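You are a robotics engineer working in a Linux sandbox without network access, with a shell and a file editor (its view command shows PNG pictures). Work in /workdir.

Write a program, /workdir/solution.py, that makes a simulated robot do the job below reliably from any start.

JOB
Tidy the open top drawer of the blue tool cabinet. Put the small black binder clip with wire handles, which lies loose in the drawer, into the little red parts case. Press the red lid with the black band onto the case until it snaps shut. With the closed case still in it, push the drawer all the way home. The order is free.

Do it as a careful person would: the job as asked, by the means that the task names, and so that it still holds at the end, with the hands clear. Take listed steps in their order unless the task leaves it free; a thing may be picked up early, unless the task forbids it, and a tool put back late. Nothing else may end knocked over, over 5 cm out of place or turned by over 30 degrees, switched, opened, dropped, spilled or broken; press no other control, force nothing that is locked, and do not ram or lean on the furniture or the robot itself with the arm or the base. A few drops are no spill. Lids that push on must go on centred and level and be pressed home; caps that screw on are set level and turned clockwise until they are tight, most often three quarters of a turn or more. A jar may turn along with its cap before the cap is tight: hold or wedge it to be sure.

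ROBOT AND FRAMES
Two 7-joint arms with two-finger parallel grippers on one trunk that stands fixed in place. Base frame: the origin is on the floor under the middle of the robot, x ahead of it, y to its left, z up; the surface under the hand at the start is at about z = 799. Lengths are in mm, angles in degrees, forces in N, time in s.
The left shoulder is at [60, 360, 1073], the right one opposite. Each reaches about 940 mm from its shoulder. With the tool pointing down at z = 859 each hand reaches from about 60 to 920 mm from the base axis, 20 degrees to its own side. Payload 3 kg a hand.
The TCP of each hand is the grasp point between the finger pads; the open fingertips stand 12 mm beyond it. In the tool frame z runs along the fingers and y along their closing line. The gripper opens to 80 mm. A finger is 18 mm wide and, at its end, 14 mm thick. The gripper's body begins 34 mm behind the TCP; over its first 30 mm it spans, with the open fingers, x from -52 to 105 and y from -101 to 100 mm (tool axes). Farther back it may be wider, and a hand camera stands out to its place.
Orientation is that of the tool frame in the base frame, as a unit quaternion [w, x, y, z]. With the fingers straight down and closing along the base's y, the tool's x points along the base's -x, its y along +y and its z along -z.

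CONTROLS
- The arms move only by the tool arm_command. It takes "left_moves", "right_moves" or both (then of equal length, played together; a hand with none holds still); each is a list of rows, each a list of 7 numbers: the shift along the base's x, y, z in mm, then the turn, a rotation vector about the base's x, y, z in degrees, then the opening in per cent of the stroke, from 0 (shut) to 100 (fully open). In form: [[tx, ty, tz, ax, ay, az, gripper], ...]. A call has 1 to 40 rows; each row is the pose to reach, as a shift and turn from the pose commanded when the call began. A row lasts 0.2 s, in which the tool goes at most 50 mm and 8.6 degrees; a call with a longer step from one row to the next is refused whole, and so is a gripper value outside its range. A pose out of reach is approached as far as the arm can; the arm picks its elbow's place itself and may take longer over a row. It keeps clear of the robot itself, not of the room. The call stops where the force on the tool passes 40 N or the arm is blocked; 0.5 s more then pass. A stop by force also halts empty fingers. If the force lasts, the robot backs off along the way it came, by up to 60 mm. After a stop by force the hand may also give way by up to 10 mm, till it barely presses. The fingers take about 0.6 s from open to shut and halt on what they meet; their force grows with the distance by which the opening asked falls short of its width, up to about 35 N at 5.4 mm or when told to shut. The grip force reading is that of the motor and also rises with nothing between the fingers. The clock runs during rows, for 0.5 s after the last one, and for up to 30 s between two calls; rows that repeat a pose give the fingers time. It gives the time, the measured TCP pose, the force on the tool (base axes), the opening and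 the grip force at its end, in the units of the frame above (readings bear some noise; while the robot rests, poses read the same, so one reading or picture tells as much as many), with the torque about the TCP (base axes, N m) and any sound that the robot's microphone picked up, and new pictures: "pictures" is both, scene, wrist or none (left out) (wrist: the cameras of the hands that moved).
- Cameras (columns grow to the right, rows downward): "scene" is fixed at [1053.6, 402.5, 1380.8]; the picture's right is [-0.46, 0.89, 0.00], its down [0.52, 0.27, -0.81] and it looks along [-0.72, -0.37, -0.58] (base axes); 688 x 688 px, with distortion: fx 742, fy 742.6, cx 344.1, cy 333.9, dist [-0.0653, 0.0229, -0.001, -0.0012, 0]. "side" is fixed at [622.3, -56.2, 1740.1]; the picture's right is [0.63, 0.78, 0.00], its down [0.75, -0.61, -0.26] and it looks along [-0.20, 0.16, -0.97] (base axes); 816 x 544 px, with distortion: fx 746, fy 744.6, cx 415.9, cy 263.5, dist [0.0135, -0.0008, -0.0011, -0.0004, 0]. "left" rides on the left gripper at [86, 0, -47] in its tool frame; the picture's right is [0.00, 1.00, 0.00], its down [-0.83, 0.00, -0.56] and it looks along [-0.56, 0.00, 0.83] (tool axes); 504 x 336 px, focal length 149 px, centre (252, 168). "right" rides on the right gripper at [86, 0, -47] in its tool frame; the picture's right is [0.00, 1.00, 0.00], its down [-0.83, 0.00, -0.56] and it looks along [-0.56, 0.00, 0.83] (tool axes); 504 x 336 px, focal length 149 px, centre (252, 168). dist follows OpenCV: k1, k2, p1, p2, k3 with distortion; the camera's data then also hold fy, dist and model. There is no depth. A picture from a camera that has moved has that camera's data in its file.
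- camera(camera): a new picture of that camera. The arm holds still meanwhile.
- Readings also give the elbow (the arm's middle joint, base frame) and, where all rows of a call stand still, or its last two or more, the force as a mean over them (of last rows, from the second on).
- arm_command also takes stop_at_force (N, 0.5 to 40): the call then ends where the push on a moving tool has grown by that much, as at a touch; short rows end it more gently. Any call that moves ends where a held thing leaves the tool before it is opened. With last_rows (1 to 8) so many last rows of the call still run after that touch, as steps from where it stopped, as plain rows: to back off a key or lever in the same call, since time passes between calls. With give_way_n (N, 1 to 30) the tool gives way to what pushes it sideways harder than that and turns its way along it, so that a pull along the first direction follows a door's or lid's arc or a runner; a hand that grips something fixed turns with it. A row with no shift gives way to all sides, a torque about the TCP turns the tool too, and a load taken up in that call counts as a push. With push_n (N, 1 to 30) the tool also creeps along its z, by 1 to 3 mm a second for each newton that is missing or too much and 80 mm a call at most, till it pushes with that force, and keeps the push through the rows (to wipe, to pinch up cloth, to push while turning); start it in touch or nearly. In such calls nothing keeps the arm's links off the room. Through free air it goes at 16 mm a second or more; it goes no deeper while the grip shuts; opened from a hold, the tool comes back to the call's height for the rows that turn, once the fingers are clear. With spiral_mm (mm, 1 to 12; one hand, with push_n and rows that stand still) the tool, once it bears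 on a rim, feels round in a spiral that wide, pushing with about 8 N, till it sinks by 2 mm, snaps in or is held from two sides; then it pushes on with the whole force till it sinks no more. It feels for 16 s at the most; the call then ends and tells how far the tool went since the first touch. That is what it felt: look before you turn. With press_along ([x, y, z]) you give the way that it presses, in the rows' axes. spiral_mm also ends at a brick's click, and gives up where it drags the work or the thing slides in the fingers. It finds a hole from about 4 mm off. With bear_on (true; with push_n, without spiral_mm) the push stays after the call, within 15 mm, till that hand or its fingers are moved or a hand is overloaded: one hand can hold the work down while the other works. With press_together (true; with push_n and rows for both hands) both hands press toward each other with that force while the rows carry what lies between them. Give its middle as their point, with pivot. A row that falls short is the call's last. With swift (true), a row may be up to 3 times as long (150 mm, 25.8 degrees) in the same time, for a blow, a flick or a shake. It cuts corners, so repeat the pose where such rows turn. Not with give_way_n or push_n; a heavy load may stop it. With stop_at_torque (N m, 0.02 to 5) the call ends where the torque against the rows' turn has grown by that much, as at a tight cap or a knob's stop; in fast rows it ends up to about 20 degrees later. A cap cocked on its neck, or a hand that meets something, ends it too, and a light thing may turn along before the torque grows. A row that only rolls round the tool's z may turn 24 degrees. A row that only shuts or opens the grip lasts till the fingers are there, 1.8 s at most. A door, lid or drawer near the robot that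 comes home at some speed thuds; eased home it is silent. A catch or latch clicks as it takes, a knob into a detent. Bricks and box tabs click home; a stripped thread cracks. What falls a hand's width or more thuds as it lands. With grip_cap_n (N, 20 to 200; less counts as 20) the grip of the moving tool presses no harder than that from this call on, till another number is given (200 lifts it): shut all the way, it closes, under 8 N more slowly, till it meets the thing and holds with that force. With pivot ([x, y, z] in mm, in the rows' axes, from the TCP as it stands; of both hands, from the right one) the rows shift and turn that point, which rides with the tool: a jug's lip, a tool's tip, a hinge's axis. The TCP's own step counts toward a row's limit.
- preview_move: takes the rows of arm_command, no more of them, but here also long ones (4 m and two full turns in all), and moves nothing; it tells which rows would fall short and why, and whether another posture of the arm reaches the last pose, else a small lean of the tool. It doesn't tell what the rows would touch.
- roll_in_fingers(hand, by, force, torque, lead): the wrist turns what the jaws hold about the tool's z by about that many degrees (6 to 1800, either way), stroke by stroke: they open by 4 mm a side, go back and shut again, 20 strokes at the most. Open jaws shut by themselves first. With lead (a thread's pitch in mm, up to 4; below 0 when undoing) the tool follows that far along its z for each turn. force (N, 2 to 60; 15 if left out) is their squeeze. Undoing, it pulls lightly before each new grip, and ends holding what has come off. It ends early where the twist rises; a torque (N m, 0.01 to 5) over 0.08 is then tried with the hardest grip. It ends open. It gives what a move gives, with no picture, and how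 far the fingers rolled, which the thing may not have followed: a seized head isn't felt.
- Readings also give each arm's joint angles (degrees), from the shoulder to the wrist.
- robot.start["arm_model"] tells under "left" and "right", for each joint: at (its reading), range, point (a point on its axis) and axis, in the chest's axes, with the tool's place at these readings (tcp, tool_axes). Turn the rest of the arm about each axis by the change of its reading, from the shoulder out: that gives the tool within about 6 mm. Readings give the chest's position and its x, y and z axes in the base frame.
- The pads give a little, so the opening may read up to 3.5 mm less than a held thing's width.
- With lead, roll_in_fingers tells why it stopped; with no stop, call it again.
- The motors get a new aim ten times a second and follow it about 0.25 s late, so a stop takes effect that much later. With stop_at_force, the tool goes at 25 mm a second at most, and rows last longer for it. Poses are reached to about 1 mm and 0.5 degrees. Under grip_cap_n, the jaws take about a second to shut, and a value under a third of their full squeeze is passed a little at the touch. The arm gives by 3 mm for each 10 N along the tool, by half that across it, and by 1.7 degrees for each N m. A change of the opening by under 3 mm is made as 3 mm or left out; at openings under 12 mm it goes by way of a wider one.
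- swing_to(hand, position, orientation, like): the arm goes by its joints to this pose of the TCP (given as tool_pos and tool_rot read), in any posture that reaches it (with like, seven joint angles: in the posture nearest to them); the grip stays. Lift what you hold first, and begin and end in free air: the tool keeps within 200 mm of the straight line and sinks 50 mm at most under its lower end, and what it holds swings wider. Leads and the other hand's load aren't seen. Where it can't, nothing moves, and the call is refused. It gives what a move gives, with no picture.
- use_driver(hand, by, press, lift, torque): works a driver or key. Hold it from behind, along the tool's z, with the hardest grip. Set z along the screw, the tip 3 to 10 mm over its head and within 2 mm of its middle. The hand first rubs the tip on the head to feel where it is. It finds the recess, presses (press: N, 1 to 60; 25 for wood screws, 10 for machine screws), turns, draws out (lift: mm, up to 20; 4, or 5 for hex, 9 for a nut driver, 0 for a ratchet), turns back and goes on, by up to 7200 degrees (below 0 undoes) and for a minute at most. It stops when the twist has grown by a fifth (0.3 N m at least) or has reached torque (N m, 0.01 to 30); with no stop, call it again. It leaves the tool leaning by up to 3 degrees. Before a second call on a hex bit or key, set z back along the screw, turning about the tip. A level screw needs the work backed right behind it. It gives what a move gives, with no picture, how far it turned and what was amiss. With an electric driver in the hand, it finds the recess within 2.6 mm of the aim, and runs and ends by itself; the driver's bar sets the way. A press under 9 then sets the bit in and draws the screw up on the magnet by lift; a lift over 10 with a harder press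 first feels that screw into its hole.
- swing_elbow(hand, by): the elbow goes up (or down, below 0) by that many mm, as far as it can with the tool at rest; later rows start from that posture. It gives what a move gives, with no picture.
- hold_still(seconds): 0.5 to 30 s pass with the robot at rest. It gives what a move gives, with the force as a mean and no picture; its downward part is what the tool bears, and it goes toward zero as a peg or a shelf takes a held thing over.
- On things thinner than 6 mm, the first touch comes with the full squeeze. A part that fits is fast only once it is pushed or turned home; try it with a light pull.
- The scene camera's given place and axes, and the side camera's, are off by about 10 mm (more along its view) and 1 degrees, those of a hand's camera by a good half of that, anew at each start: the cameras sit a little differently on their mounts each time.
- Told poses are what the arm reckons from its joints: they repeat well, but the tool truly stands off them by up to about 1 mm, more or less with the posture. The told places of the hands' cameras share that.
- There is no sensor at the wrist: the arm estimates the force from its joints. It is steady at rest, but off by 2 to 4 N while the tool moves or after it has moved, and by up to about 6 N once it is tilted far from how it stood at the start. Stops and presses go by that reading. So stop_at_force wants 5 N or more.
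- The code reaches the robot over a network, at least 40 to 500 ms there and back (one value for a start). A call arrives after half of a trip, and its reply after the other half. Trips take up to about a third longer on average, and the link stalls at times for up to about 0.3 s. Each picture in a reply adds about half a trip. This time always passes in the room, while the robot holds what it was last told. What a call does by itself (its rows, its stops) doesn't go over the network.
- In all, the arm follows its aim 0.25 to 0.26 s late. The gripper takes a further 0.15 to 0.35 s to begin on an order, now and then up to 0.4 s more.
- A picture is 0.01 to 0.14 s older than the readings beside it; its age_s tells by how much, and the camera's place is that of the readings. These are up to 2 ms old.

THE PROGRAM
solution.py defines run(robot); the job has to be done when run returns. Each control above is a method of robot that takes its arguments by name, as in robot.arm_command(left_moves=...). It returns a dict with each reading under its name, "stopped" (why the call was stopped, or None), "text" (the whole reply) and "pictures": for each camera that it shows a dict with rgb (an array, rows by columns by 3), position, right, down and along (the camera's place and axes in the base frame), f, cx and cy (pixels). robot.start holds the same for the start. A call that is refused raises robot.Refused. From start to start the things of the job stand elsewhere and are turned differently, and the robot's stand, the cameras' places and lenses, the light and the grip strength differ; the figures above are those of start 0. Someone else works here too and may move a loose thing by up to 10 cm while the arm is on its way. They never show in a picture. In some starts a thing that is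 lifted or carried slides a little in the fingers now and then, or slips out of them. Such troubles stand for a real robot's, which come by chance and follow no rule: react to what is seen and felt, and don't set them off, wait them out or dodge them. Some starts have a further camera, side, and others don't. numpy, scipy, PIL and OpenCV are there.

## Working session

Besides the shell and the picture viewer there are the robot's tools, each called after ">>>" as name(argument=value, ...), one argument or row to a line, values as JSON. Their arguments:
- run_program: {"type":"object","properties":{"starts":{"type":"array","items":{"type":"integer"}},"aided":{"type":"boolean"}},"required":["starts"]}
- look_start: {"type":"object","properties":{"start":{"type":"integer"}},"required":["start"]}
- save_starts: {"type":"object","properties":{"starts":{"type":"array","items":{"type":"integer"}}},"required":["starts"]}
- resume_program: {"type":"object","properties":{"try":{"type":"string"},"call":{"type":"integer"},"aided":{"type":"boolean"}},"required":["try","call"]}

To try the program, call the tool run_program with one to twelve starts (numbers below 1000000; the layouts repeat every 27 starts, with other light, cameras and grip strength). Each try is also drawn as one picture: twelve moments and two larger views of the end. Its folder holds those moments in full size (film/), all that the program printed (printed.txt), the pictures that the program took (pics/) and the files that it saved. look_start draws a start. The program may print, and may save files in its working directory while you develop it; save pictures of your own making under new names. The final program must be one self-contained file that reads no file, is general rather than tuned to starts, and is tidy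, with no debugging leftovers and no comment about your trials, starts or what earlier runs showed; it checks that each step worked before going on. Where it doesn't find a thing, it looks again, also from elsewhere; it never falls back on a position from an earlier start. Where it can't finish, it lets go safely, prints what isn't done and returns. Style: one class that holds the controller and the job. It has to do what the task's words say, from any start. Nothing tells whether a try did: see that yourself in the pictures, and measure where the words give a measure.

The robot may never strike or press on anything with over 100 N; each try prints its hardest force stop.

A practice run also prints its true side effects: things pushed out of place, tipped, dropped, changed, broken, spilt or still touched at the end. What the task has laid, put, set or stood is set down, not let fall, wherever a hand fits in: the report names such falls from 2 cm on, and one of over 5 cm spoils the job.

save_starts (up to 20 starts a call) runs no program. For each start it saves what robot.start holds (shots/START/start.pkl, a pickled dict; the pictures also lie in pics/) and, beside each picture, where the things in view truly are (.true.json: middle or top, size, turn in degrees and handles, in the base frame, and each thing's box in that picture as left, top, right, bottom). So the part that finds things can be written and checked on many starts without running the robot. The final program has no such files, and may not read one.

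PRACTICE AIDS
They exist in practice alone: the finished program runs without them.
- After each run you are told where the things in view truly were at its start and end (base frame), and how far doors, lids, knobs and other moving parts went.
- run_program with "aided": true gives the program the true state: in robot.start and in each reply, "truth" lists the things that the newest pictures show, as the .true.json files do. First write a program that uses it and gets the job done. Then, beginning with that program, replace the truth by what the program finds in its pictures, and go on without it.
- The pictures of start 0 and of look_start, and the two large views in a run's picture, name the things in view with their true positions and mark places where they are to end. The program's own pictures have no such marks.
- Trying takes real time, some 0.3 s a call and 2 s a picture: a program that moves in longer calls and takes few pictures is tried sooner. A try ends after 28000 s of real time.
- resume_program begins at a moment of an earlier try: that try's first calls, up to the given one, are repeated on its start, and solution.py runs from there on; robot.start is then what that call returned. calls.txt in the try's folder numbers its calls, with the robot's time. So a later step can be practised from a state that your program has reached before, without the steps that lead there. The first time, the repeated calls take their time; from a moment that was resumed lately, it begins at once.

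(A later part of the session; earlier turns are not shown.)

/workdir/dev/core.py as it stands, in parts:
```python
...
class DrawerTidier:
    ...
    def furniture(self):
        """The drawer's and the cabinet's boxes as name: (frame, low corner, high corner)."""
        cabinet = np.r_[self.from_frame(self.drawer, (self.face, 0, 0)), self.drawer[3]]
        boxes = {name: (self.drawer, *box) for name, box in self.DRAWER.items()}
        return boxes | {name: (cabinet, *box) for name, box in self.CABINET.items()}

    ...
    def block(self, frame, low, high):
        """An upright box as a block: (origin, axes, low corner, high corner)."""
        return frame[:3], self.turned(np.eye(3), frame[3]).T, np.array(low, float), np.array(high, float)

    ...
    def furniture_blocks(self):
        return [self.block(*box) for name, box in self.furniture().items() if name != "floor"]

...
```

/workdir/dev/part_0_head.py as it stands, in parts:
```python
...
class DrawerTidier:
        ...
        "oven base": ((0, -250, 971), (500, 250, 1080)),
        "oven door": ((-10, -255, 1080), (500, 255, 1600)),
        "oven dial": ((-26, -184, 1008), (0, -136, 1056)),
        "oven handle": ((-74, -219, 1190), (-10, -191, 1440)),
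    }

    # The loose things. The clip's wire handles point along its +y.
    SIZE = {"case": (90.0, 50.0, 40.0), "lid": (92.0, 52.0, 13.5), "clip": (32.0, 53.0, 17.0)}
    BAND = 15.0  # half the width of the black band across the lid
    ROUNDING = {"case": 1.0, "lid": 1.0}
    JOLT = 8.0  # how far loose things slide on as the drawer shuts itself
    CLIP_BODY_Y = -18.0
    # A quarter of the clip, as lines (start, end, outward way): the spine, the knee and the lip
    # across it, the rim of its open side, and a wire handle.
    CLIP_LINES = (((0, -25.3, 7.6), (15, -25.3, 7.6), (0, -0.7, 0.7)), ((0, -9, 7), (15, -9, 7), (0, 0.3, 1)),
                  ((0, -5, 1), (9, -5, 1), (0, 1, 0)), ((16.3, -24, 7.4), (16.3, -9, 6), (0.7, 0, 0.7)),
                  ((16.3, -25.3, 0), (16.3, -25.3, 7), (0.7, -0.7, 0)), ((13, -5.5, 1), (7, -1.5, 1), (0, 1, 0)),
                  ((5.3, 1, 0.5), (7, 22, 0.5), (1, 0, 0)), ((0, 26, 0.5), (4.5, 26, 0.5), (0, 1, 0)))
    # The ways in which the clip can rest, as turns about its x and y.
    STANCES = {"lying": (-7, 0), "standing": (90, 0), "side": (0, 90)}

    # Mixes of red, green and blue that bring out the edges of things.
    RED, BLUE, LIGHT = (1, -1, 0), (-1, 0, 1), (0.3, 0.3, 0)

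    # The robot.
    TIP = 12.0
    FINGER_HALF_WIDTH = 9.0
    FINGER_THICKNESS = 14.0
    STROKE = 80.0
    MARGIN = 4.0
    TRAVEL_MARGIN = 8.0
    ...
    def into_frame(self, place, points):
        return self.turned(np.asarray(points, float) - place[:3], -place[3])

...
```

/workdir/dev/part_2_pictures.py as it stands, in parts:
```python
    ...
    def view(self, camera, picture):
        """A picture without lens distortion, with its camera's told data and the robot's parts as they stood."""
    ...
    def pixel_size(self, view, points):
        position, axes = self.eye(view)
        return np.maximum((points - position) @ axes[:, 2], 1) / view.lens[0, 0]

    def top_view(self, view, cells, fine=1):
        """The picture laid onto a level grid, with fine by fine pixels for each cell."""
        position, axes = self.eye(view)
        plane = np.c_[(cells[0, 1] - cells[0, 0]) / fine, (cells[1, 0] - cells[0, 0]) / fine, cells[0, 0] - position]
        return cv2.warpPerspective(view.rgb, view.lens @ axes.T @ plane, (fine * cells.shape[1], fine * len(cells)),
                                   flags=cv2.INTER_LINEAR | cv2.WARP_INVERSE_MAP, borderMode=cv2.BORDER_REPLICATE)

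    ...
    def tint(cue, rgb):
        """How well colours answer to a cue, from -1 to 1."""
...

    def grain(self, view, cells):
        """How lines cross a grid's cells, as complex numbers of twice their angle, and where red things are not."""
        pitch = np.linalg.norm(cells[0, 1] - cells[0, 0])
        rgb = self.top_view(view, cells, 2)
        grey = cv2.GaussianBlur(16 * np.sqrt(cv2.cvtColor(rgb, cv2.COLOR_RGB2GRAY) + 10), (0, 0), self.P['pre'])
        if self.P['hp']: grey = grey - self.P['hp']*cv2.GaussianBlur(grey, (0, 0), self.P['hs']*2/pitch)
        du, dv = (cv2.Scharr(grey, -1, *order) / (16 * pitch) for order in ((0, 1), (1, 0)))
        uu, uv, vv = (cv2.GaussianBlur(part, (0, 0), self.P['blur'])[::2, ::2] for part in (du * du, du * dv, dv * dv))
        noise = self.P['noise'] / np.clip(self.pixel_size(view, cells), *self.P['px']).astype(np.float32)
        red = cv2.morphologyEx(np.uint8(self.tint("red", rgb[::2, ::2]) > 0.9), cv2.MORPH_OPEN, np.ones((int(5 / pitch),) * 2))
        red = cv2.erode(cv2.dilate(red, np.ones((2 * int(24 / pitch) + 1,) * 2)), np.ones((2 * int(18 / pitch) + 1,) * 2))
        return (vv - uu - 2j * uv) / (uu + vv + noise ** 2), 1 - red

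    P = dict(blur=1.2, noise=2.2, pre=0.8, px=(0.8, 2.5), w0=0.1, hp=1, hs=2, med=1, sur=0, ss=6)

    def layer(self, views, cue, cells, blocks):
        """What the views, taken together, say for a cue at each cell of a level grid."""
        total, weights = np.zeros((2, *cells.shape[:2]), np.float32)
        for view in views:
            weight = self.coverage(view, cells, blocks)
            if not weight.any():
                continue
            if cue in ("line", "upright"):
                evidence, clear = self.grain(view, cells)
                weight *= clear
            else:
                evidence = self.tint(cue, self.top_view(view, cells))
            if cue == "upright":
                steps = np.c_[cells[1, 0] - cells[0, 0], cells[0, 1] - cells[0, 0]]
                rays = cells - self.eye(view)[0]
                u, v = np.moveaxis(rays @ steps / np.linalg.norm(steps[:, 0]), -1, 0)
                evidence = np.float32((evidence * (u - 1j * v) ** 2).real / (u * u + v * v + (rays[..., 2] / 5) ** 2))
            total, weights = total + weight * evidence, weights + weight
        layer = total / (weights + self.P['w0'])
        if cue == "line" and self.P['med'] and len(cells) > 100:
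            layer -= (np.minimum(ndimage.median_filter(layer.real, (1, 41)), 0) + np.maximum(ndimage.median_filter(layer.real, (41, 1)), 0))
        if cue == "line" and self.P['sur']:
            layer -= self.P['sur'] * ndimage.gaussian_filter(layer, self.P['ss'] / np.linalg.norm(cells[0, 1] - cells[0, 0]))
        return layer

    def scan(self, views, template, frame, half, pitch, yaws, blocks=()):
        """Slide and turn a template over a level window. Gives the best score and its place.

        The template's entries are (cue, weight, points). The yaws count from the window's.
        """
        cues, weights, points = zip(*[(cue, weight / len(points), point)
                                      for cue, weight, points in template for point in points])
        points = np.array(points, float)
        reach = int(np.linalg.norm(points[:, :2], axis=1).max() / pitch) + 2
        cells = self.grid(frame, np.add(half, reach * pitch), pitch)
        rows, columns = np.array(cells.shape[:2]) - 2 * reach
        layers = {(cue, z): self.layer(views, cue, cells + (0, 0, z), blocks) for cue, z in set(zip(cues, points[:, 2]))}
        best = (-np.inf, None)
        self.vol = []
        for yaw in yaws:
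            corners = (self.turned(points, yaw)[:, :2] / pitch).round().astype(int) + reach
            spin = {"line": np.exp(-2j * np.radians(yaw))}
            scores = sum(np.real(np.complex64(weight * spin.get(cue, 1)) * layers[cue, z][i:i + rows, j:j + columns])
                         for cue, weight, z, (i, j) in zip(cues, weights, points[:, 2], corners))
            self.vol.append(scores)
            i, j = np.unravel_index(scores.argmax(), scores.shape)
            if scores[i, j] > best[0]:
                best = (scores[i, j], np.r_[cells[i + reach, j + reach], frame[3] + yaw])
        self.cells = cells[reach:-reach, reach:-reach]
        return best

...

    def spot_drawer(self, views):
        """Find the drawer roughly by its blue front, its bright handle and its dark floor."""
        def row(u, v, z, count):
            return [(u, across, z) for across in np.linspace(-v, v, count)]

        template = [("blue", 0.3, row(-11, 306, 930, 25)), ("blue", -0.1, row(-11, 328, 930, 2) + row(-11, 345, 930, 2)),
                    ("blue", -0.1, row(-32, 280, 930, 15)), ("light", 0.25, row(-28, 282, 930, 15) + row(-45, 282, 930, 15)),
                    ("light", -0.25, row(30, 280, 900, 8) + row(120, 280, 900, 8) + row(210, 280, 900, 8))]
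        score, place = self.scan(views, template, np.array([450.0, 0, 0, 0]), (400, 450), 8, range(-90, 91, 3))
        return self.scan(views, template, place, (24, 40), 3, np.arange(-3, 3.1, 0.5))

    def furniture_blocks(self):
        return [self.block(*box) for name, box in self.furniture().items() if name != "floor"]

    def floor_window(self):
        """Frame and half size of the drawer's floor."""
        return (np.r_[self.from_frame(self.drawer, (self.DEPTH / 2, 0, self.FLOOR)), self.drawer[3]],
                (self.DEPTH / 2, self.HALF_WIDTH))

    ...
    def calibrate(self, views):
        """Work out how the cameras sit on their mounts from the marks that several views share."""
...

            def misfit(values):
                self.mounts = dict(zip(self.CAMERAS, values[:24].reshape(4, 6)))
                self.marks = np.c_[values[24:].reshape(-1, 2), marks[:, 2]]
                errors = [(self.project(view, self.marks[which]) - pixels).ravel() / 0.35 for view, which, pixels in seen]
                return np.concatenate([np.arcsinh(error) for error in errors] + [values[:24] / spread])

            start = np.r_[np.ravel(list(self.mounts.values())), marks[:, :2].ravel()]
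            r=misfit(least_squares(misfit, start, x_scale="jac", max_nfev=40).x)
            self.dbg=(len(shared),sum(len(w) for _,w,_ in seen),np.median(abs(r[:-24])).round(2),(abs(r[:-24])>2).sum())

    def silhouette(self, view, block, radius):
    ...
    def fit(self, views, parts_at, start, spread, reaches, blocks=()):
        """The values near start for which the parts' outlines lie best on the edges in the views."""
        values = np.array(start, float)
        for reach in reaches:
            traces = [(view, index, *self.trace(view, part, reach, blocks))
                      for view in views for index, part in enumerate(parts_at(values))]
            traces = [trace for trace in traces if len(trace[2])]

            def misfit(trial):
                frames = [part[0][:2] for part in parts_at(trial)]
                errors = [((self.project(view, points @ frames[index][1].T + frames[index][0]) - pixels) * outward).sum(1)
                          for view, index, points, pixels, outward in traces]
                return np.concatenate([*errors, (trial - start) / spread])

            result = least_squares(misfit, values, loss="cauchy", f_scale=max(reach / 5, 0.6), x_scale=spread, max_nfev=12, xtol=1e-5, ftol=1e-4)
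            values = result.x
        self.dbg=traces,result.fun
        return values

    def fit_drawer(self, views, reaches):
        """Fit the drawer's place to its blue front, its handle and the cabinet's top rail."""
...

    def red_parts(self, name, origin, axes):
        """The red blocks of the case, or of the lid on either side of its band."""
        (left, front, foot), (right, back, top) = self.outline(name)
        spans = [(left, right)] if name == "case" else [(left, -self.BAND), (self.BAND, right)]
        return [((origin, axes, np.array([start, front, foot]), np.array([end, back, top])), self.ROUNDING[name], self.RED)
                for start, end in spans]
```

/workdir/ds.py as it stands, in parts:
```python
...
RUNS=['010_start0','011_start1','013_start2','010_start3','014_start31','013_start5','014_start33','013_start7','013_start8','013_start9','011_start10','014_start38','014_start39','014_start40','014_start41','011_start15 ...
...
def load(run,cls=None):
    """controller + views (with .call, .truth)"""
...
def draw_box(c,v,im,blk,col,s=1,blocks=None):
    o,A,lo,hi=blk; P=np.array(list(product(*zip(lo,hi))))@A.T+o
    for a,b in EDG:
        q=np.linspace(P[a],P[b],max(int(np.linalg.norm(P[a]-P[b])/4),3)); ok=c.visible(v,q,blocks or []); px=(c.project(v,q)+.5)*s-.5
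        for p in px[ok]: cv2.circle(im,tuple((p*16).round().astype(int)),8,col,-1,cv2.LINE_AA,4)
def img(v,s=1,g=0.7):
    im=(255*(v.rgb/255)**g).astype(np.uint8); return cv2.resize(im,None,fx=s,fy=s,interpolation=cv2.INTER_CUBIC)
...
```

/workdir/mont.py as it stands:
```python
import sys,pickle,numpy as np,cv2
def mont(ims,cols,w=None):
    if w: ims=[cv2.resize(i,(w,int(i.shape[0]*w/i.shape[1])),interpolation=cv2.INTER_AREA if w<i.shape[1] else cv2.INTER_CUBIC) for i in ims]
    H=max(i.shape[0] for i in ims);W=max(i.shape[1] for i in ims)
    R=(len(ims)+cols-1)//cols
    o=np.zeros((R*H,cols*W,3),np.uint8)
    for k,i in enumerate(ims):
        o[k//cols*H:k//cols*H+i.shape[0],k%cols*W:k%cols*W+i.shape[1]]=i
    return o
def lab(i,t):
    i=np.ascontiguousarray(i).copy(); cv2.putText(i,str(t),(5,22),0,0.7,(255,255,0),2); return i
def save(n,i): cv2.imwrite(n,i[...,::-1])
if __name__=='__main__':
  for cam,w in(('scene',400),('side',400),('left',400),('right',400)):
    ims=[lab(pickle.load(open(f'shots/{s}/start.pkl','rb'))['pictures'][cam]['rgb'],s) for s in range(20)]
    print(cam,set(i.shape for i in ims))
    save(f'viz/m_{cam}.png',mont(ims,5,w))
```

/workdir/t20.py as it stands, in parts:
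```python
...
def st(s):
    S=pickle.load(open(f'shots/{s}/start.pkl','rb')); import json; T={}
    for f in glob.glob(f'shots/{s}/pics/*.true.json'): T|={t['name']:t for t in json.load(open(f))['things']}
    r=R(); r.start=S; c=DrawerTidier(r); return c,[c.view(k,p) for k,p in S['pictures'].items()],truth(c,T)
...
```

```bash
cd /workdir && cat dev/aided.py ds.py show.sh build.py solution.py
```

```text
import sys,pickle,time,traceback
from core import *
np.set_printoptions(precision=1,suppress=True,linewidth=160)
NAMES={'binder clip':'clip','red fuse case':'case','fuse case lid':'lid'}
class Rec:
    """records all replies"""
    def __init__(s,robot):
        s.r=robot; s.start=robot.start; s.Refused=robot.Refused; s.T={}; s.log=[]; s.rec('start',{},robot.start)
    def rec(s,n,k,r):
        for t in r.get('truth') or []: s.T[t['name']]=t
        s.log.append((n,k,r,dict(s.T)))
        for l in r['text'].split('\n'):
            if 'leant' in l or l.startswith('heard'): print('   [%d] !!'%(len(s.log)-1),l)
        if r.get('stopped') and 'as was asked' not in r['stopped']: print('   [%d] !!'%(len(s.log)-1),r['stopped'][:130])
        return r
    def __getattr__(s,n): return lambda **k: s.rec(n,k,getattr(s.r,n)(**k))
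class Verbose:
    def where(s,p): return np.r_[s.into_frame(s.drawer,p[:3]),p[3]-s.drawer[3],p[4:]]
    def say(s,*a): print('[%d t=%.0f]'%(len(s.robot.log)-1,s.reading['time']),*a)
    def pick_up(s,name,grip,*a):
        s.say('pick',name,grip.hand,s.where(grip.pose),'w',grip.width); return super().pick_up(name,grip,*a)
    def close_in(s,name,plan):
        if hasattr(plan,'onward'): s.say({True:'pinch',False:'drag',None:'stroke'}[getattr(plan,'pinch',None)],name,s.where(s.things[name]),plan.hand,s.where(plan.pose),'open',plan.opening,'by',s.turned(plan.onward[0][:3],-s.drawer[3]))
        return super().close_in(name,plan)
    def bring_to_case(s,*a):
        p=super().bring_to_case(*a); s.say('over case',s.where(s.things['case']),s.where(p.pose)); return p
    def lay_down(s):
        s.say('lay down',s.stance); return super().lay_down()
    def shut_drawer(s):
        s.say('shut'); return super().shut_drawer()
class Aided(Verbose,DrawerTidier):
    def true(s,name):
        t=s.robot.T[[k for k,v in NAMES.items() if v==name][0]]
        if name=='clip':
            h=t['foot_top_z'][1]-t['foot_top_z'][0]; s.stance='lying' if h<25 else 'side' if h<42 else 'standing'
            s.size['clip']={'lying':(32,53,17),'side':(17,53,32),'standing':(32,17,53)}[s.stance]
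        return np.array([*t['centre'][:2],s.FLOOR,t['yaw']],float)
    def true_drawer(s):
        d=s.robot.T['top tool cabinet drawer']; yaw=np.degrees(np.arctan2(-d['axis'][1],-d['axis'][0]))
        s.drawer=np.r_[np.array([*d['centre'][:2],0])+s.turned((-103,0,0),yaw),yaw]; s.face=d['now']-18.5
    def look(s,cam):
        s.robot.camera(camera=cam)
    def survey(s):
        s.true_drawer(); s.things={n:s.true(n) for n in('clip','case','lid')}
        s.say('start',*[f'{n} {s.where(p)[[0,1,3]]}' for n,p in s.things.items()])
        s.park('right'); s.say('views',len(s.tour('left'))); s.park('left')
        for c in ('scene','side'):
            if c in s.robot.start['pictures']: s.look(c)
        s.say('views',len(s.tour('right')))
        s.things={n:s.true(n) for n in('clip','case','lid')}
    def confirm(s,name,hand):
        s.look(hand); s.true_drawer(); s.things[name]=s.true(name); return s.things[name]
    def find(s,name,near=None):
        if name!='case' and s.done[name]: return
        for h in s.HANDS:
            if not s.arms[h].parked: s.look(h)
        s.true_drawer(); s.things[name]=s.true(name); s.say('found',name,s.where(s.things[name])[[0,1,3]],s.stance if name=='clip' else '')
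    def active(s): return [h for h in s.HANDS if not s.arms[h].parked][0]
    def clip_is_stowed(s):
        s.look(s.active()); t=s.robot.T['binder clip']; s.say('clip',t['foot_top_z'],s.into_frame(s.true('case'),s.true('clip')[:3]))
        ok=np.linalg.norm((s.true('clip')-s.true('case'))[:2])<25 and t['foot_top_z'][1]<835
        if not ok: s.find('clip')
        return ok
    def lid_is_on(s):
        s.look(s.active()); t=s.robot.T['fuse case lid']; s.say('lid',t['foot_top_z'],s.true('lid')-s.true('case')); return True
    def seat_pose(s,plan,grip,place):
        t=s.robot.T['fuse case lid']; off=np.array([*t['centre'][:2],t['foot_top_z'][0]])-s.measured(grip.hand)[:3]
        s.say('in hand',s.turned(off,-plan.pose[3]),t['tilt'])
        return np.r_[s.things['case'][:3]+[0,0,40]-off,plan.pose[3:]]
def go(robot,cls):
    import contextlib
    rec=Rec(robot); t0=time.process_time()
    with open('log.txt','w') as f, contextlib.redirect_stdout(f):
        try: cls(rec).run()
        except Exception: traceback.print_exc(file=sys.stdout)
    T=open('log.txt').read()
    print(T.strip().split('\n')[-1][:150],'| setbacks',T.count('setback'),'leant',T.count('leant'),'cpu %.0f s'%(time.process_time()-t0))
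    pickle.dump(rec.log,open('log.pkl','wb'))
def resumed(robot,cls,run,call):
    """controller for a resumed try (call = index in that run's log)"""
    L=pickle.load(open(f'/workdir/runs/{run}/log.pkl','rb'))
    rec=Rec(robot); rec.T=dict(L[call][3])|rec.T
    st=dict(L[0][2]); 
    for n,k,r,T in L[1:call+1]: st.update({a:b for a,b in r.items() if a!='pictures'})
    st.update({a:b for a,b in robot.start.items() if a!='pictures'}); rec.start=st
    c=cls(rec)
    for h in c.HANDS:
        p=c.measured(h); c.arms[h].pose=c.aimed(h,p)[0]; c.arms[h].parked=abs(p[1])>440 and p[2]>1100
    return c
"""dataset helpers"""
import sys,pickle,glob,time; sys.path.insert(0,'/workdir/dev')
from aided import *
from mont import *
RUNS=['010_start0','011_start1','013_start2','010_start3','014_start31','013_start5','014_start33','013_start7','013_start8','013_start9','011_start10','014_start38','014_start39','014_start40','014_start41','011_start15','014_start43','013_start17','014_start45','011_start19']
class R: pass
def truth(c,T):
    d=T['top tool cabinet drawer']; yaw=np.degrees(np.arctan2(-d['axis'][1],-d['axis'][0])); yaw=round(yaw/15)*15.
    o={'drawer':np.r_[np.array([*d['centre'][:2],0])+c.turned((-103,0,0),yaw),yaw],'face':d['now']-18.5}
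    for k,n in NAMES.items():
        if k in T: o[n]=np.array([*T[k]['centre'][:2],T[k]['foot_top_z'][0],T[k]['yaw']]); o[n+'T']=T[k]
    return o
def load(run,cls=None):
    """controller + views (with .call, .truth)"""
    L=pickle.load(open(f'/workdir/runs/{run}/log.pkl','rb')); r=R(); r.start=L[0][2]; c=(cls or DrawerTidier)(r); V=[]
    for i,(n,k,x,T) in enumerate(L):
        if 'left_tool_pos' in x: c.reading=x
        for cn,p in (x.get('pictures') or {}).items():
            v=c.view(cn,p); v.call=i; v.truth=truth(c,T) if T else None; v.reading=c.reading; V.append(v)
    c.reading=L[0][2]; c.L=L
    return c,V
def survey_views(run,V):
    import re
    n=[int(m) for m in re.findall(r'\[(\d+) t=\d+\] views',open((glob.glob(f'/workdir/runs/{run}/log.txt')+[f'/workdir/runs/{run}/printed.txt'])[0]).read())][-1]
    return [v for v in V if v.call<=n]
EDG=[(a,b) for a in range(8) for b in range(a+1,8) if bin(a^b).count('1')==1]
def draw_box(c,v,im,blk,col,s=1,blocks=None):
    o,A,lo,hi=blk; P=np.array(list(product(*zip(lo,hi))))@A.T+o
    for a,b in EDG:
        q=np.linspace(P[a],P[b],max(int(np.linalg.norm(P[a]-P[b])/4),3)); ok=c.visible(v,q,blocks or []); px=(c.project(v,q)+.5)*s-.5
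        for p in px[ok]: cv2.circle(im,tuple((p*16).round().astype(int)),8,col,-1,cv2.LINE_AA,4)
def img(v,s=1,g=0.7):
    im=(255*(v.rgb/255)**g).astype(np.uint8); return cv2.resize(im,None,fx=s,fy=s,interpolation=cv2.INTER_CUBIC)
def crop(c,v,P,half=40,out=300,g=0.55):
    u=c.project(v,np.asarray(P,float)); s=out/(2*half/c.pixel_size(v,np.asarray(P,float))); M=np.array([[s,0,out/2-s*u[0]],[0,s,out/2-s*u[1]]])
    im=cv2.warpAffine(v.rgb,M,(out,out),flags=cv2.INTER_CUBIC).clip(0,255)
    return (255*(im/255.)**g).astype(np.uint8),(lambda Q:c.project(v,Q)@M[:,:2].T+M[:,2])
def draw_clip(c,im,f,place,stance,col=(0,255,0)):
    for pts,d,_ in c.clip_lines(stance):
        for p in f(c.from_frame(place,pts)): cv2.circle(im,tuple((p*16).round().astype(int)),20,col,-1,cv2.LINE_AA,4)
#!/bin/bash
for d in runs/$1_start*; do echo "== $d"; grep -v "press\|views\|heard\|in hand\|found lid\|over case\|\] shut" $d/log.txt | sed 's/  */ /g; s/ 799\.//' | cut -c1-${3:-150} | head -${2:-22}; done
import glob
open('/workdir/dev/core.py','w').write(''.join(open(f).read() for f in sorted(glob.glob('/workdir/dev/part_*.py'))))
import sys; sys.path.insert(0,'/workdir/dev')
import aided
def run(robot): aided.go(robot,aided.Aided)
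```

```bash
cd /workdir && cat > t33.py <<'E'
from ds import *
import os
for d in sorted(glob.glob('runs/01*_start*')):
    if not os.path.exists(d+'/log.pkl'): continue
    L=pickle.load(open(d+'/log.pkl','rb'))
    for i,(n,k,r,T) in enumerate(L):
        if r.get('stopped') and 'left the tool' in r['stopped']:
            h='left' if 'left_moves' in k else 'right'
            j=next((j for j in range(i+1,len(L)) if L[j][0]=='camera'),None)
            if j is None: continue
            T0=L[i-1][3];T1=L[j][3]
            w=L[i-1][2].get(h+'_grip_width') or L[i-2][2].get(h+'_grip_width')
            name='binder clip' if 25<w<40 else 'fuse case lid' if w>45 else '?'
            t=T1.get(name,{})
            print(d[5:],i,name,w,'tcp',np.array(r[h+'_tool_pos']),'->',t.get('centre'),t.get('foot_top_z'),t.get('tilt'))
    ds=[T['top tool cabinet drawer']['now'] for n,k,r,T in L if 'top tool cabinet drawer' in T]
    print(d[5:],'drawer',sorted(set(round(x) for x in ds))[::-1][:6])
E
python3 t33.py; cat t28.py; cat t24.py
```

```text
010_start0 drawer [330, 311, 46, 0]
010_start3 drawer [330, 310, 45, 0]
010_start7 drawer [330]
011_start1 drawer [330, 314, 46, 0]
011_start10 drawer [338, 330, 320, 46, 0]
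011_start15 64 fuse case lid 51.0 tcp [442.1 -18.9 880.2] -> [450.0, -57.0, 806.0] [799.0, 812.0] 0
011_start15 drawer [330, 312, 46, 0]
011_start19 drawer [330, 313, 46, 0]
011_start2 drawer [330, 311, 45, 0]
011_start5 drawer [330, 312, 46, 0]
011_start7 drawer [330]
011_start8 drawer [330]
013_start17 drawer [330, 312, 46, 0]
013_start2 drawer [330, 312, 46, 0]
013_start5 drawer [330]
013_start7 drawer [330]
013_start8 drawer [330, 312, 46, 0]
013_start9 drawer [330, 311, 45, 0]
014_start31 drawer [330]
014_start33 drawer [330, 312, 46, 0]
014_start38 54 binder clip 31.4 tcp [790.4 113.7 879.4] -> [765.0, 92.0, 824.0] [797.0, 851.0] 97
014_start38 drawer [330]
014_start39 drawer [330, 312, 46, 0]
014_start40 46 binder clip 31.2 tcp [620.7 137.  879.3] -> [620.0, 116.0, 824.0] [797.0, 851.0] 97
014_start40 drawer [330]
014_start41 drawer [330, 312, 46, 0]
014_start43 38 binder clip 31.0 tcp [656.7   6.1 868.8] -> [629.0, 18.0, 807.0] [799.0, 816.0] 0
014_start43 drawer [330, 311, 46, 0]
014_start45 drawer [330, 311, 46, 0]
014_start5 drawer [330, 311, 46, 0]
014_start7 drawer [330]
from ds import *
from multiprocessing import Pool
cv2.setNumThreads(1)
M=pickle.load(open('mounts.pkl','rb')); PS=eval(sys.argv[1])
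def job(run):
    c,V=load(run); t=V[0].truth; S=survey_views(run,V); t0=time.time()
    c.mounts,c.marks=M[run]; c.drawer=t['drawer']; c.face=t['face']
    T=S[-1].truth; S=[v for v in S if all(np.allclose(v.truth[n],T[n],atol=1.5) for n in('clip','case'))]
    B=c.furniture_blocks(); out=[]
    near=min((v for v in S if v.camera in c.HANDS and c.visible(v,T['clip'][None,:3]+[0,0,5],B)[0]),key=lambda v:c.pixel_size(v,T['clip'][:3]))
    for P in PS:
      c.P=DrawerTidier.P|P; r=[]
      for vs in (S,[near,[v for v in S if v.camera=='scene'][-1]]):
        t0=time.time(); s,p=c.scan(vs,c.clip_template('lying',2),*c.floor_window(),2,range(0,360,10),B); vol=np.array(c.vol)
        d=np.linalg.norm((c.cells-T['clip'][:3])[...,:2],axis=-1); u=c.into_frame(c.drawer,c.cells); ok=(u[...,0]>12)&(abs(u[...,1])<288)
        dy=abs(c.wrap(np.arange(0,360,10)+c.drawer[3]-T['clip'][3]))
        bg=vol.max(0)*((d>50)&ok); k=np.unravel_index(bg.argmax(),bg.shape)
        r+=[vol[dy<15][:,d<5].max(),vol[dy>35][:,d<50].max(),bg.max(),*u[k][:2],time.time()-t0]
      out.append(r)
    return out
with Pool(2) as p: R=np.array(p.map(job,RUNS))
np.set_printoptions(precision=2)
if len(PS)==1:
    for run,r in zip(RUNS,R[:,0]): print(run,'%.2f %.2f %.2f (%.0f %.0f) %.1f | %.2f %.2f %.2f (%.0f %.0f) %.1f'%tuple(r))
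for P,r in zip(PS,R.transpose(1,0,2)):
    print(P,*['true %.2f/%.2f rot-ratio %.2f/%.2f bg-ratio %.2f/%.2f bgmax %.2f |'%(x[0].mean(),x[0].min(),(x[1]/x[0]).mean(),(x[1]/x[0]).max(),(x[2]/x[0]).mean(),(x[2]/x[0]).max(),x[2].max()) for x in (r[:,:3].T,r[:,6:9].T)])
from ds import *
M=pickle.load(open('mounts.pkl','rb')); o=[]
for run in RUNS:
    c,V=load(run); t=V[0].truth; S=survey_views(run,V); t0=time.time()
    c.mounts,c.marks=M[run]; c.drawer=t['drawer']; c.face=t['face']; out=[]
    for n in('case','lid'):
        Sn=[v for v in S if np.allclose(v.truth[n],S[-1].truth[n],atol=1.5)]
        s,p=c.scan(Sn,c.red_template(n),*c.floor_window(),4,range(0,180,8),c.furniture_blocks())
        x=c.fit(Sn,lambda x:c.red_parts(n,*c.block(np.r_[x[:2],799,x[2]],0,0)[:2]),p[[0,1,3]],(10,10,10),(8,4,2),c.furniture_blocks())
        T=S[-1].truth[n]; out+=[n,len(Sn),round(s,2),np.r_[(p-T)[:2],c.wrap(p[3]-T[3],180)],np.r_[x[:2]-T[:2],c.wrap(x[2]-T[3],180)]]
    print(run,*out,round(time.time()-t0,1))
```

```bash
cd /workdir && cat t20.py t22.py; ls shots; cp -r dev dev_bak1
```

```text
from ds import *
def st(s):
    S=pickle.load(open(f'shots/{s}/start.pkl','rb')); import json; T={}
    for f in glob.glob(f'shots/{s}/pics/*.true.json'): T|={t['name']:t for t in json.load(open(f))['things']}
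    r=R(); r.start=S; c=DrawerTidier(r); return c,[c.view(k,p) for k,p in S['pictures'].items()],truth(c,T)
def all_starts():
    for s in range(20): yield (s,*st(s))
    for run in RUNS:
        if int(run.split('t')[-1])>26:
            c,V=load(run); yield run,c,[v for v in V if v.call==0],V[0].truth
if __name__=='__main__':
  for run,c,S,t in all_starts():
    t0=time.time(); o=[]
    for vs in (S,[v for v in S if v.camera!='side']):
        s,p=c.spot_drawer(vs); o+=[round(float(s),2),np.r_[c.into_frame(t['drawer'],p[:3])[:2],p[3]-t['drawer'][3]]]
    print(run,*o,round(time.time()-t0,1))
from ds import *
M=pickle.load(open('mounts.pkl','rb'))
for run in RUNS:
    c,V=load(run); t=V[0].truth; S=survey_views(run,V); t0=time.time()
    c.mounts,c.marks=M[run]
    s,c.drawer=c.spot_drawer(S); c.face=311; p=c.drawer; e0=np.r_[c.into_frame(t['drawer'],p[:3])[:2],p[3]-t['drawer'][3]]
    c.fit_drawer(S,(15,8,4)); p=c.drawer
    print(run,e0,np.r_[c.into_frame(t['drawer'],p[:3])[:2],10*(p[3]-t['drawer'][3])],round(c.face,1),round(time.time()-t0,1))
    if run==sys.argv[1]:
        o=[]; F=c.furniture()
        for v in S:
            im=img(v,2 if v.camera in c.HANDS else 1); s=im.shape[0]/v.rgb.shape[0]
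            for n in('panel','handle','rail'): draw_box(c,v,im,c.block(*F[n]),(0,255,0),s,c.furniture_blocks())
            for w,i,P,px,ow in c.dbg[0]:
                if w is v:
                    for q in (px+.5)*s-.5: cv2.circle(im,tuple((q*16).round().astype(int)),24,[(255,0,0),(255,0,255),(255,128,0)][i],-1,cv2.LINE_AA,4)
            o.append(lab(im,f'{v.call}{v.camera}'))
        save('viz/a.png',mont([o[i] for i in eval(sys.argv[2])],2))
0
1
10
11
12
13
14
15
16
17
18
19
2
3
4
5
6
7
8
9
```

```bash
cd /workdir && python3 - <<'E'
import re
p='dev/part_2_pictures.py'; s=open(p).read()
a=s.index('    def grain(self'); b=s.index('    def layer(self')
s=s[:a]+'''    def grain(self, view, cells):
        """How fine lines cross a grid's cells, as complex numbers of twice their angle."""
        pitch = np.linalg.norm(cells[0, 1] - cells[0, 0])
        grey = 16 * np.sqrt(cv2.cvtColor(self.top_view(view, cells, 2), cv2.COLOR_RGB2GRAY) + 10)
        grey = cv2.GaussianBlur(grey, (0, 0), 0.8)
        grey -= cv2.GaussianBlur(grey, (0, 0), 4 / pitch)
        du, dv = (cv2.Scharr(grey, -1, *order) / (16 * pitch) for order in ((0, 1), (1, 0)))
        uu, uv, vv = (cv2.GaussianBlur(part, (0, 0), 1.2)[::2, ::2] for part in (du * du, du * dv, dv * dv))
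        noise = 2.2 / np.clip(self.pixel_size(view, cells), 0.8, 2.5).astype(np.float32)
        return (vv - uu - 2j * uv) / (uu + vv + noise ** 2)

    def red_cover(self, view, cells):
        """Which cells of a grid the case or the lid covers in the view."""
        def square(size):
            return np.ones((int(size / np.linalg.norm(cells[0, 1] - cells[0, 0])) | 1,) * 2)

        red = cv2.morphologyEx(np.uint8(self.tint("red", self.top_view(view, cells)) > 0.9), cv2.MORPH_OPEN, square(5))
        return cv2.erode(cv2.dilate(red, square(48)), square(36))

'''+s[b:]
s=s.replace('''            if cue in ("line", "upright"):
                evidence, clear = self.grain(view, cells)
                weight *= clear
            else:
''','''            if cue in ("line", "upright"):
                evidence = self.grain(view, cells)
                weight *= 1 - self.red_cover(view, cells) * loose
            else:
''').replace("def layer(self, views, cue, cells, blocks):","def layer(self, views, cue, cells, blocks, loose):")
a=s.index("        layer = total / (weights + self.P['w0'])"); b=s.index('    def scan(self')
s=s[:a]+'''        layer = total / (weights + 0.1)
        if cue == "line" and len(cells) > 50:
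            long = int(80 / np.linalg.norm(cells[0, 1] - cells[0, 0])) | 1
            layer -= (np.minimum(ndimage.median_filter(layer.real, (1, long)), 0)
                      + np.maximum(ndimage.median_filter(layer.real, (long, 1)), 0))
        return layer

'''+s[b:]
s=s.replace("self.layer(views, cue, cells + (0, 0, z), blocks) for","self.layer(views, cue, cells + (0, 0, z), blocks, loose) for").replace("yaws, blocks=()):","yaws, blocks=(), loose=True):")
s=s.replace("        self.vol = []\n","").replace("            self.vol.append(scores)\n","").replace("        self.cells = cells[reach:-reach, reach:-reach]\n","")
s=s.replace('''            r=misfit(least_squares(misfit, start, x_scale="jac", max_nfev=40).x)
            self.dbg=(len(shared),sum(len(w) for _,w,_ in seen),np.median(abs(r[:-24])).round(2),(abs(r[:-24])>2).sum())
''','''            misfit(least_squares(misfit, start, x_scale="jac", max_nfev=40).x)
''').replace("        self.dbg=traces,result.fun\n","")
a=s.index('    def spot_drawer'); b=s.index('    def furniture_blocks')
s=s[:a]+'''    def spot_drawer(self, views):
        """Find the drawer roughly by its blue front, bright handle and dark floor, and the cabinet by its rail."""
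        def row(u, v, z, count):
            return [(u, across, z) for across in np.linspace(-v, v, count)]

        front = [("blue", 0.3, row(-11, 306, 930, 25)), ("blue", -0.1, row(-11, 328, 930, 2) + row(-11, 345, 930, 2)),
                 ("blue", -0.1, row(-32, 280, 930, 15)), ("light", 0.25, row(-28, 282, 930, 15) + row(-45, 282, 930, 15)),
                 ("light", -0.25, row(30, 280, 900, 8) + row(120, 280, 900, 8) + row(210, 280, 900, 8))]
        rail = [("blue", 0.5, row(0, 325, 940, 14) + row(0, 325, 964, 14)),
                ("blue", -0.5, row(0, 280, 922, 14) + row(0, 230, 982, 14))]
        _, place = self.scan(views, front, np.array([450.0, 0, 0, 0]), (400, 450), 8, range(-90, 91, 3))
        score, self.drawer = self.scan(views, front, place, (24, 40), 3, np.arange(-3, 3.1, 0.5))
        _, place = self.scan(views, rail, self.floor_window()[0] * (1, 1, 0, 1), (self.DEPTH / 2, 0), 3, [0])
        self.face = self.into_frame(self.drawer, place[:3])[0]
        return score

'''+s[b:]
a=s.index('    def red_parts')
s=s[:a]+'''    def red_parts(self, name, origin, axes):
        """The coloured parts of the case or the lid, as (block, rounding, mix of colours)."""
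        return [((origin, axes, np.array([-x, -y, foot]), np.array([x, y, top])), rounding, np.multiply(sign, self.RED))
                for x, y, foot, top, rounding, sign in self.SHAPES[name]]

'''
open(p,'w').write(s)
p='dev/part_0_head.py'; s=open(p).read()
s=s.replace('''    BAND = 15.0  # half the width of the black band across the lid
    ROUNDING = {"case": 1.0, "lid": 1.0}
''','''    # Their outlines, as (half length, half width, foot, top, rounding, 1 for red or -1 for black).
    SHAPES = {"case": [(45.2, 25.4, 0, 41.6, 4.2, 1)], "lid": [(46.1, 26, 0, 11, 5, 1), (14.8, 26, 10.8, 12.8, 0.5, -1)]}
''').replace("RED, BLUE, LIGHT = (1, -1, 0)","RED, BLUE, LIGHT = (1, -0.55, 0)")
open(p,'w').write(s)
E
python3 build.py; cat > t34.py <<'E'
from t20 import *
from multiprocessing import Pool
cv2.setNumThreads(1)
def job(k):
    if isinstance(k,int): c,S,t=st(k)
    else: c,V=load(k); S=[v for v in V if v.call==0]; t=V[0].truth
    o=[k,len(S)]
    for vs in (S,[v for v in S if v.camera!='side']):
        t0=time.time(); c.mounts={n:np.zeros(6) for n in c.CAMERAS}
        e=lambda: np.r_[c.into_frame(t['drawer'],c.drawer[:3])[:2],c.drawer[3]-t['drawer'][3],c.face-t['face']].round(0).astype(int)
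        s=c.spot_drawer(vs); o+=['| %.2f'%s,e()]
        c.calibrate(vs); c.spot_drawer(vs); c.fit_drawer(vs,(30,15,8,4)); o+=[e()]
    return o+[round(time.time()-t0,1)]
with Pool(2) as p:
    for o in p.imap(job,list(range(20))+[r for r in RUNS if int(r.split('t')[-1])>26]): print(*o)
E
python3 t34.py
```

```text
0 4 | 0.68 [  4  -6   0 -11] [ 1  0  0 -4] | 0.68 [  4  -6   0 -11] [ 1  2  0 -5] 1.0
1 4 | 0.65 [ 12   0   2 -11] [ 3  4  0 -3] | 0.62 [10 35  2 -8] [ 4  7  0 -6] 0.9
2 4 | 0.64 [ 6  7 -1 -8] [1 2 0 1] | 0.55 [ 6  6 -2 -8] [ 0 56  0  0] 1.9
3 4 | 0.74 [ 7 -7  0 -2] [ 3 -2  0  0] | 0.73 [ 7 -7  0 -2] [ 3 -1  0  2] 1.7
4 4 | 0.36 [ 19  -7   0 -17] [-1 -2  0  0] | 0.51 [ 13 -22  -1 -11] [-2 -2  0  1] 1.2
5 4 | 0.53 [-1 -2  0 -2] [-1 -5  0  1] | 0.40 [-1 20  0  1] [-1 -5  0  1] 0.9
6 4 | 0.65 [ 4  7 -2 -5] [ 0 -1  0  1] | 0.67 [ 4 -8 -2 -2] [ 0 -1  0  2] 1.1
7 4 | 0.68 [ 6 -3 -1 10] [0 4 0 3] | 0.67 [ 7 -4 -1 10] [-1  6  0  5] 0.9
8 4 | 0.60 [ 7  3  2 -8] [0 2 0 2] | 0.64 [ 7  3  2 -2] [0 0 0 2] 3.4
9 4 | 0.76 [ 7  1  0 -2] [ 0 -2  0  1] | 0.75 [ 7  1  0 -8] [ 0 -2  0  1] 3.1
10 4 | 0.65 [ 11  13   1 -14] [-1 -1  0  0] | 0.60 [ 11  10   1 -14] [-1 -2  0  1] 1.2
11 4 | 0.72 [ 1 13  1 -5] [-3 -1  0 -1] | 0.70 [ 1 11  1 -8] [-4 -1  0 -2] 1.1
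12 4 | 0.74 [  8 -11   0  -8] [ 1 -1  0 -1] | 0.71 [ 8 22  0 -8] [ 1  0  0 -1] 1.2
13 4 | 0.60 [ 5 45  0 -2] [ 3 -1  0  2] | 0.65 [ 8 81  0 -5] [ 3 -1  0  1] 0.9
14 4 | 0.79 [ 1 -5  0  7] [-1  0  0  3] | 0.78 [1 1 1 4] [ 0 -2  0  6] 1.2
15 4 | 0.74 [ 7 14 -1 -8] [3 5 0 0] | 0.73 [10  8  0 -8] [4 5 0 0] 1.2
16 4 | 0.66 [ 3  7  0 -2] [0 2 0 0] | 0.65 [ 3  9  0 -5] [ 0  2  0 -1] 1.0
17 4 | 0.75 [   3  -14    0 -296] [   9    3    0 -310] | 0.75 [   3  -13    0 -296] [  11  -10    2 -304] 0.7
18 4 | 0.48 [ 13  11   0 -14] [-2 -6  0  2] | 0.59 [ 17  13   0 -17] [-2 -6  0  2] 0.9
19 4 | 0.68 [ 9 -8  2 -8] [-1  0  0  2] | 0.70 [ 9 -8  2 -8] [0 0 0 2] 1.0
014_start31 4 | 0.40 [ -8 -62   0  10] [-3 -2  0  2] | 0.50 [-10 -55   1  10] [-4 -2  0  3] 1.0
014_start33 4 | 0.66 [ 4  1 -2 -5] [-2  4  0  4] | 0.68 [ 4  1 -2 -5] [-2  4  0  3] 1.0
014_start38 4 | 0.65 [9 1 0 1] [ 7  1  0 -1] | 0.61 [9 1 0 1] [11  2  0 -3] 1.1
014_start39 4 | 0.78 [  6   4   0 -17] [ 0  6  0 -1] | 0.74 [  6   1   0 -14] [ 1  6  0 -2] 1.2
014_start40 4 | 0.47 [ 7 -3 -2 -5] [ 5 -1  0  0] | 0.53 [ 13   3   0 -11] [ 6 -1  0 -1] 1.3
014_start41 4 | 0.49 [ 15 -25   0  -5] [2 2 0 2] | 0.46 [ 15 -25   0  -5] [2 1 0 1] 1.5
014_start43 4 | 0.68 [ 6  4  2 -2] [ 1 -1  0  0] | 0.66 [ 5  7  2 -2] [ 1 -2  0  0] 0.9
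014_start45 4 | 0.66 [ 0 -2  0 -5] [-2  2  0  0] | 0.62 [  6  13   2 -14] [-2  3  0 -1] 1.0
```

```bash
cd /workdir && cat > t35.py <<'E'
from t20 import *
o=[]
for k in (2,17,13):
    c,S,t=st(k); c.drawer=t['drawer']; c.face=t['face']
    for v in S:
        if v.camera=='side': continue
        im=img(v,1); F=c.furniture()
        for n in('panel','handle','rail'): draw_box(c,v,im,c.block(*F[n]),(0,255,0),1,c.furniture_blocks())
        im=cv2.resize(im,(int(im.shape[1]*400/im.shape[0]),400)); o.append(lab(cv2.copyMakeBorder(im,0,0,0,600-im.shape[1],cv2.BORDER_CONSTANT),f'{k}{v.camera}'))
save('viz/a.png',mont(o,3))
E
python3 t35.py
```

```text
(no output)
```

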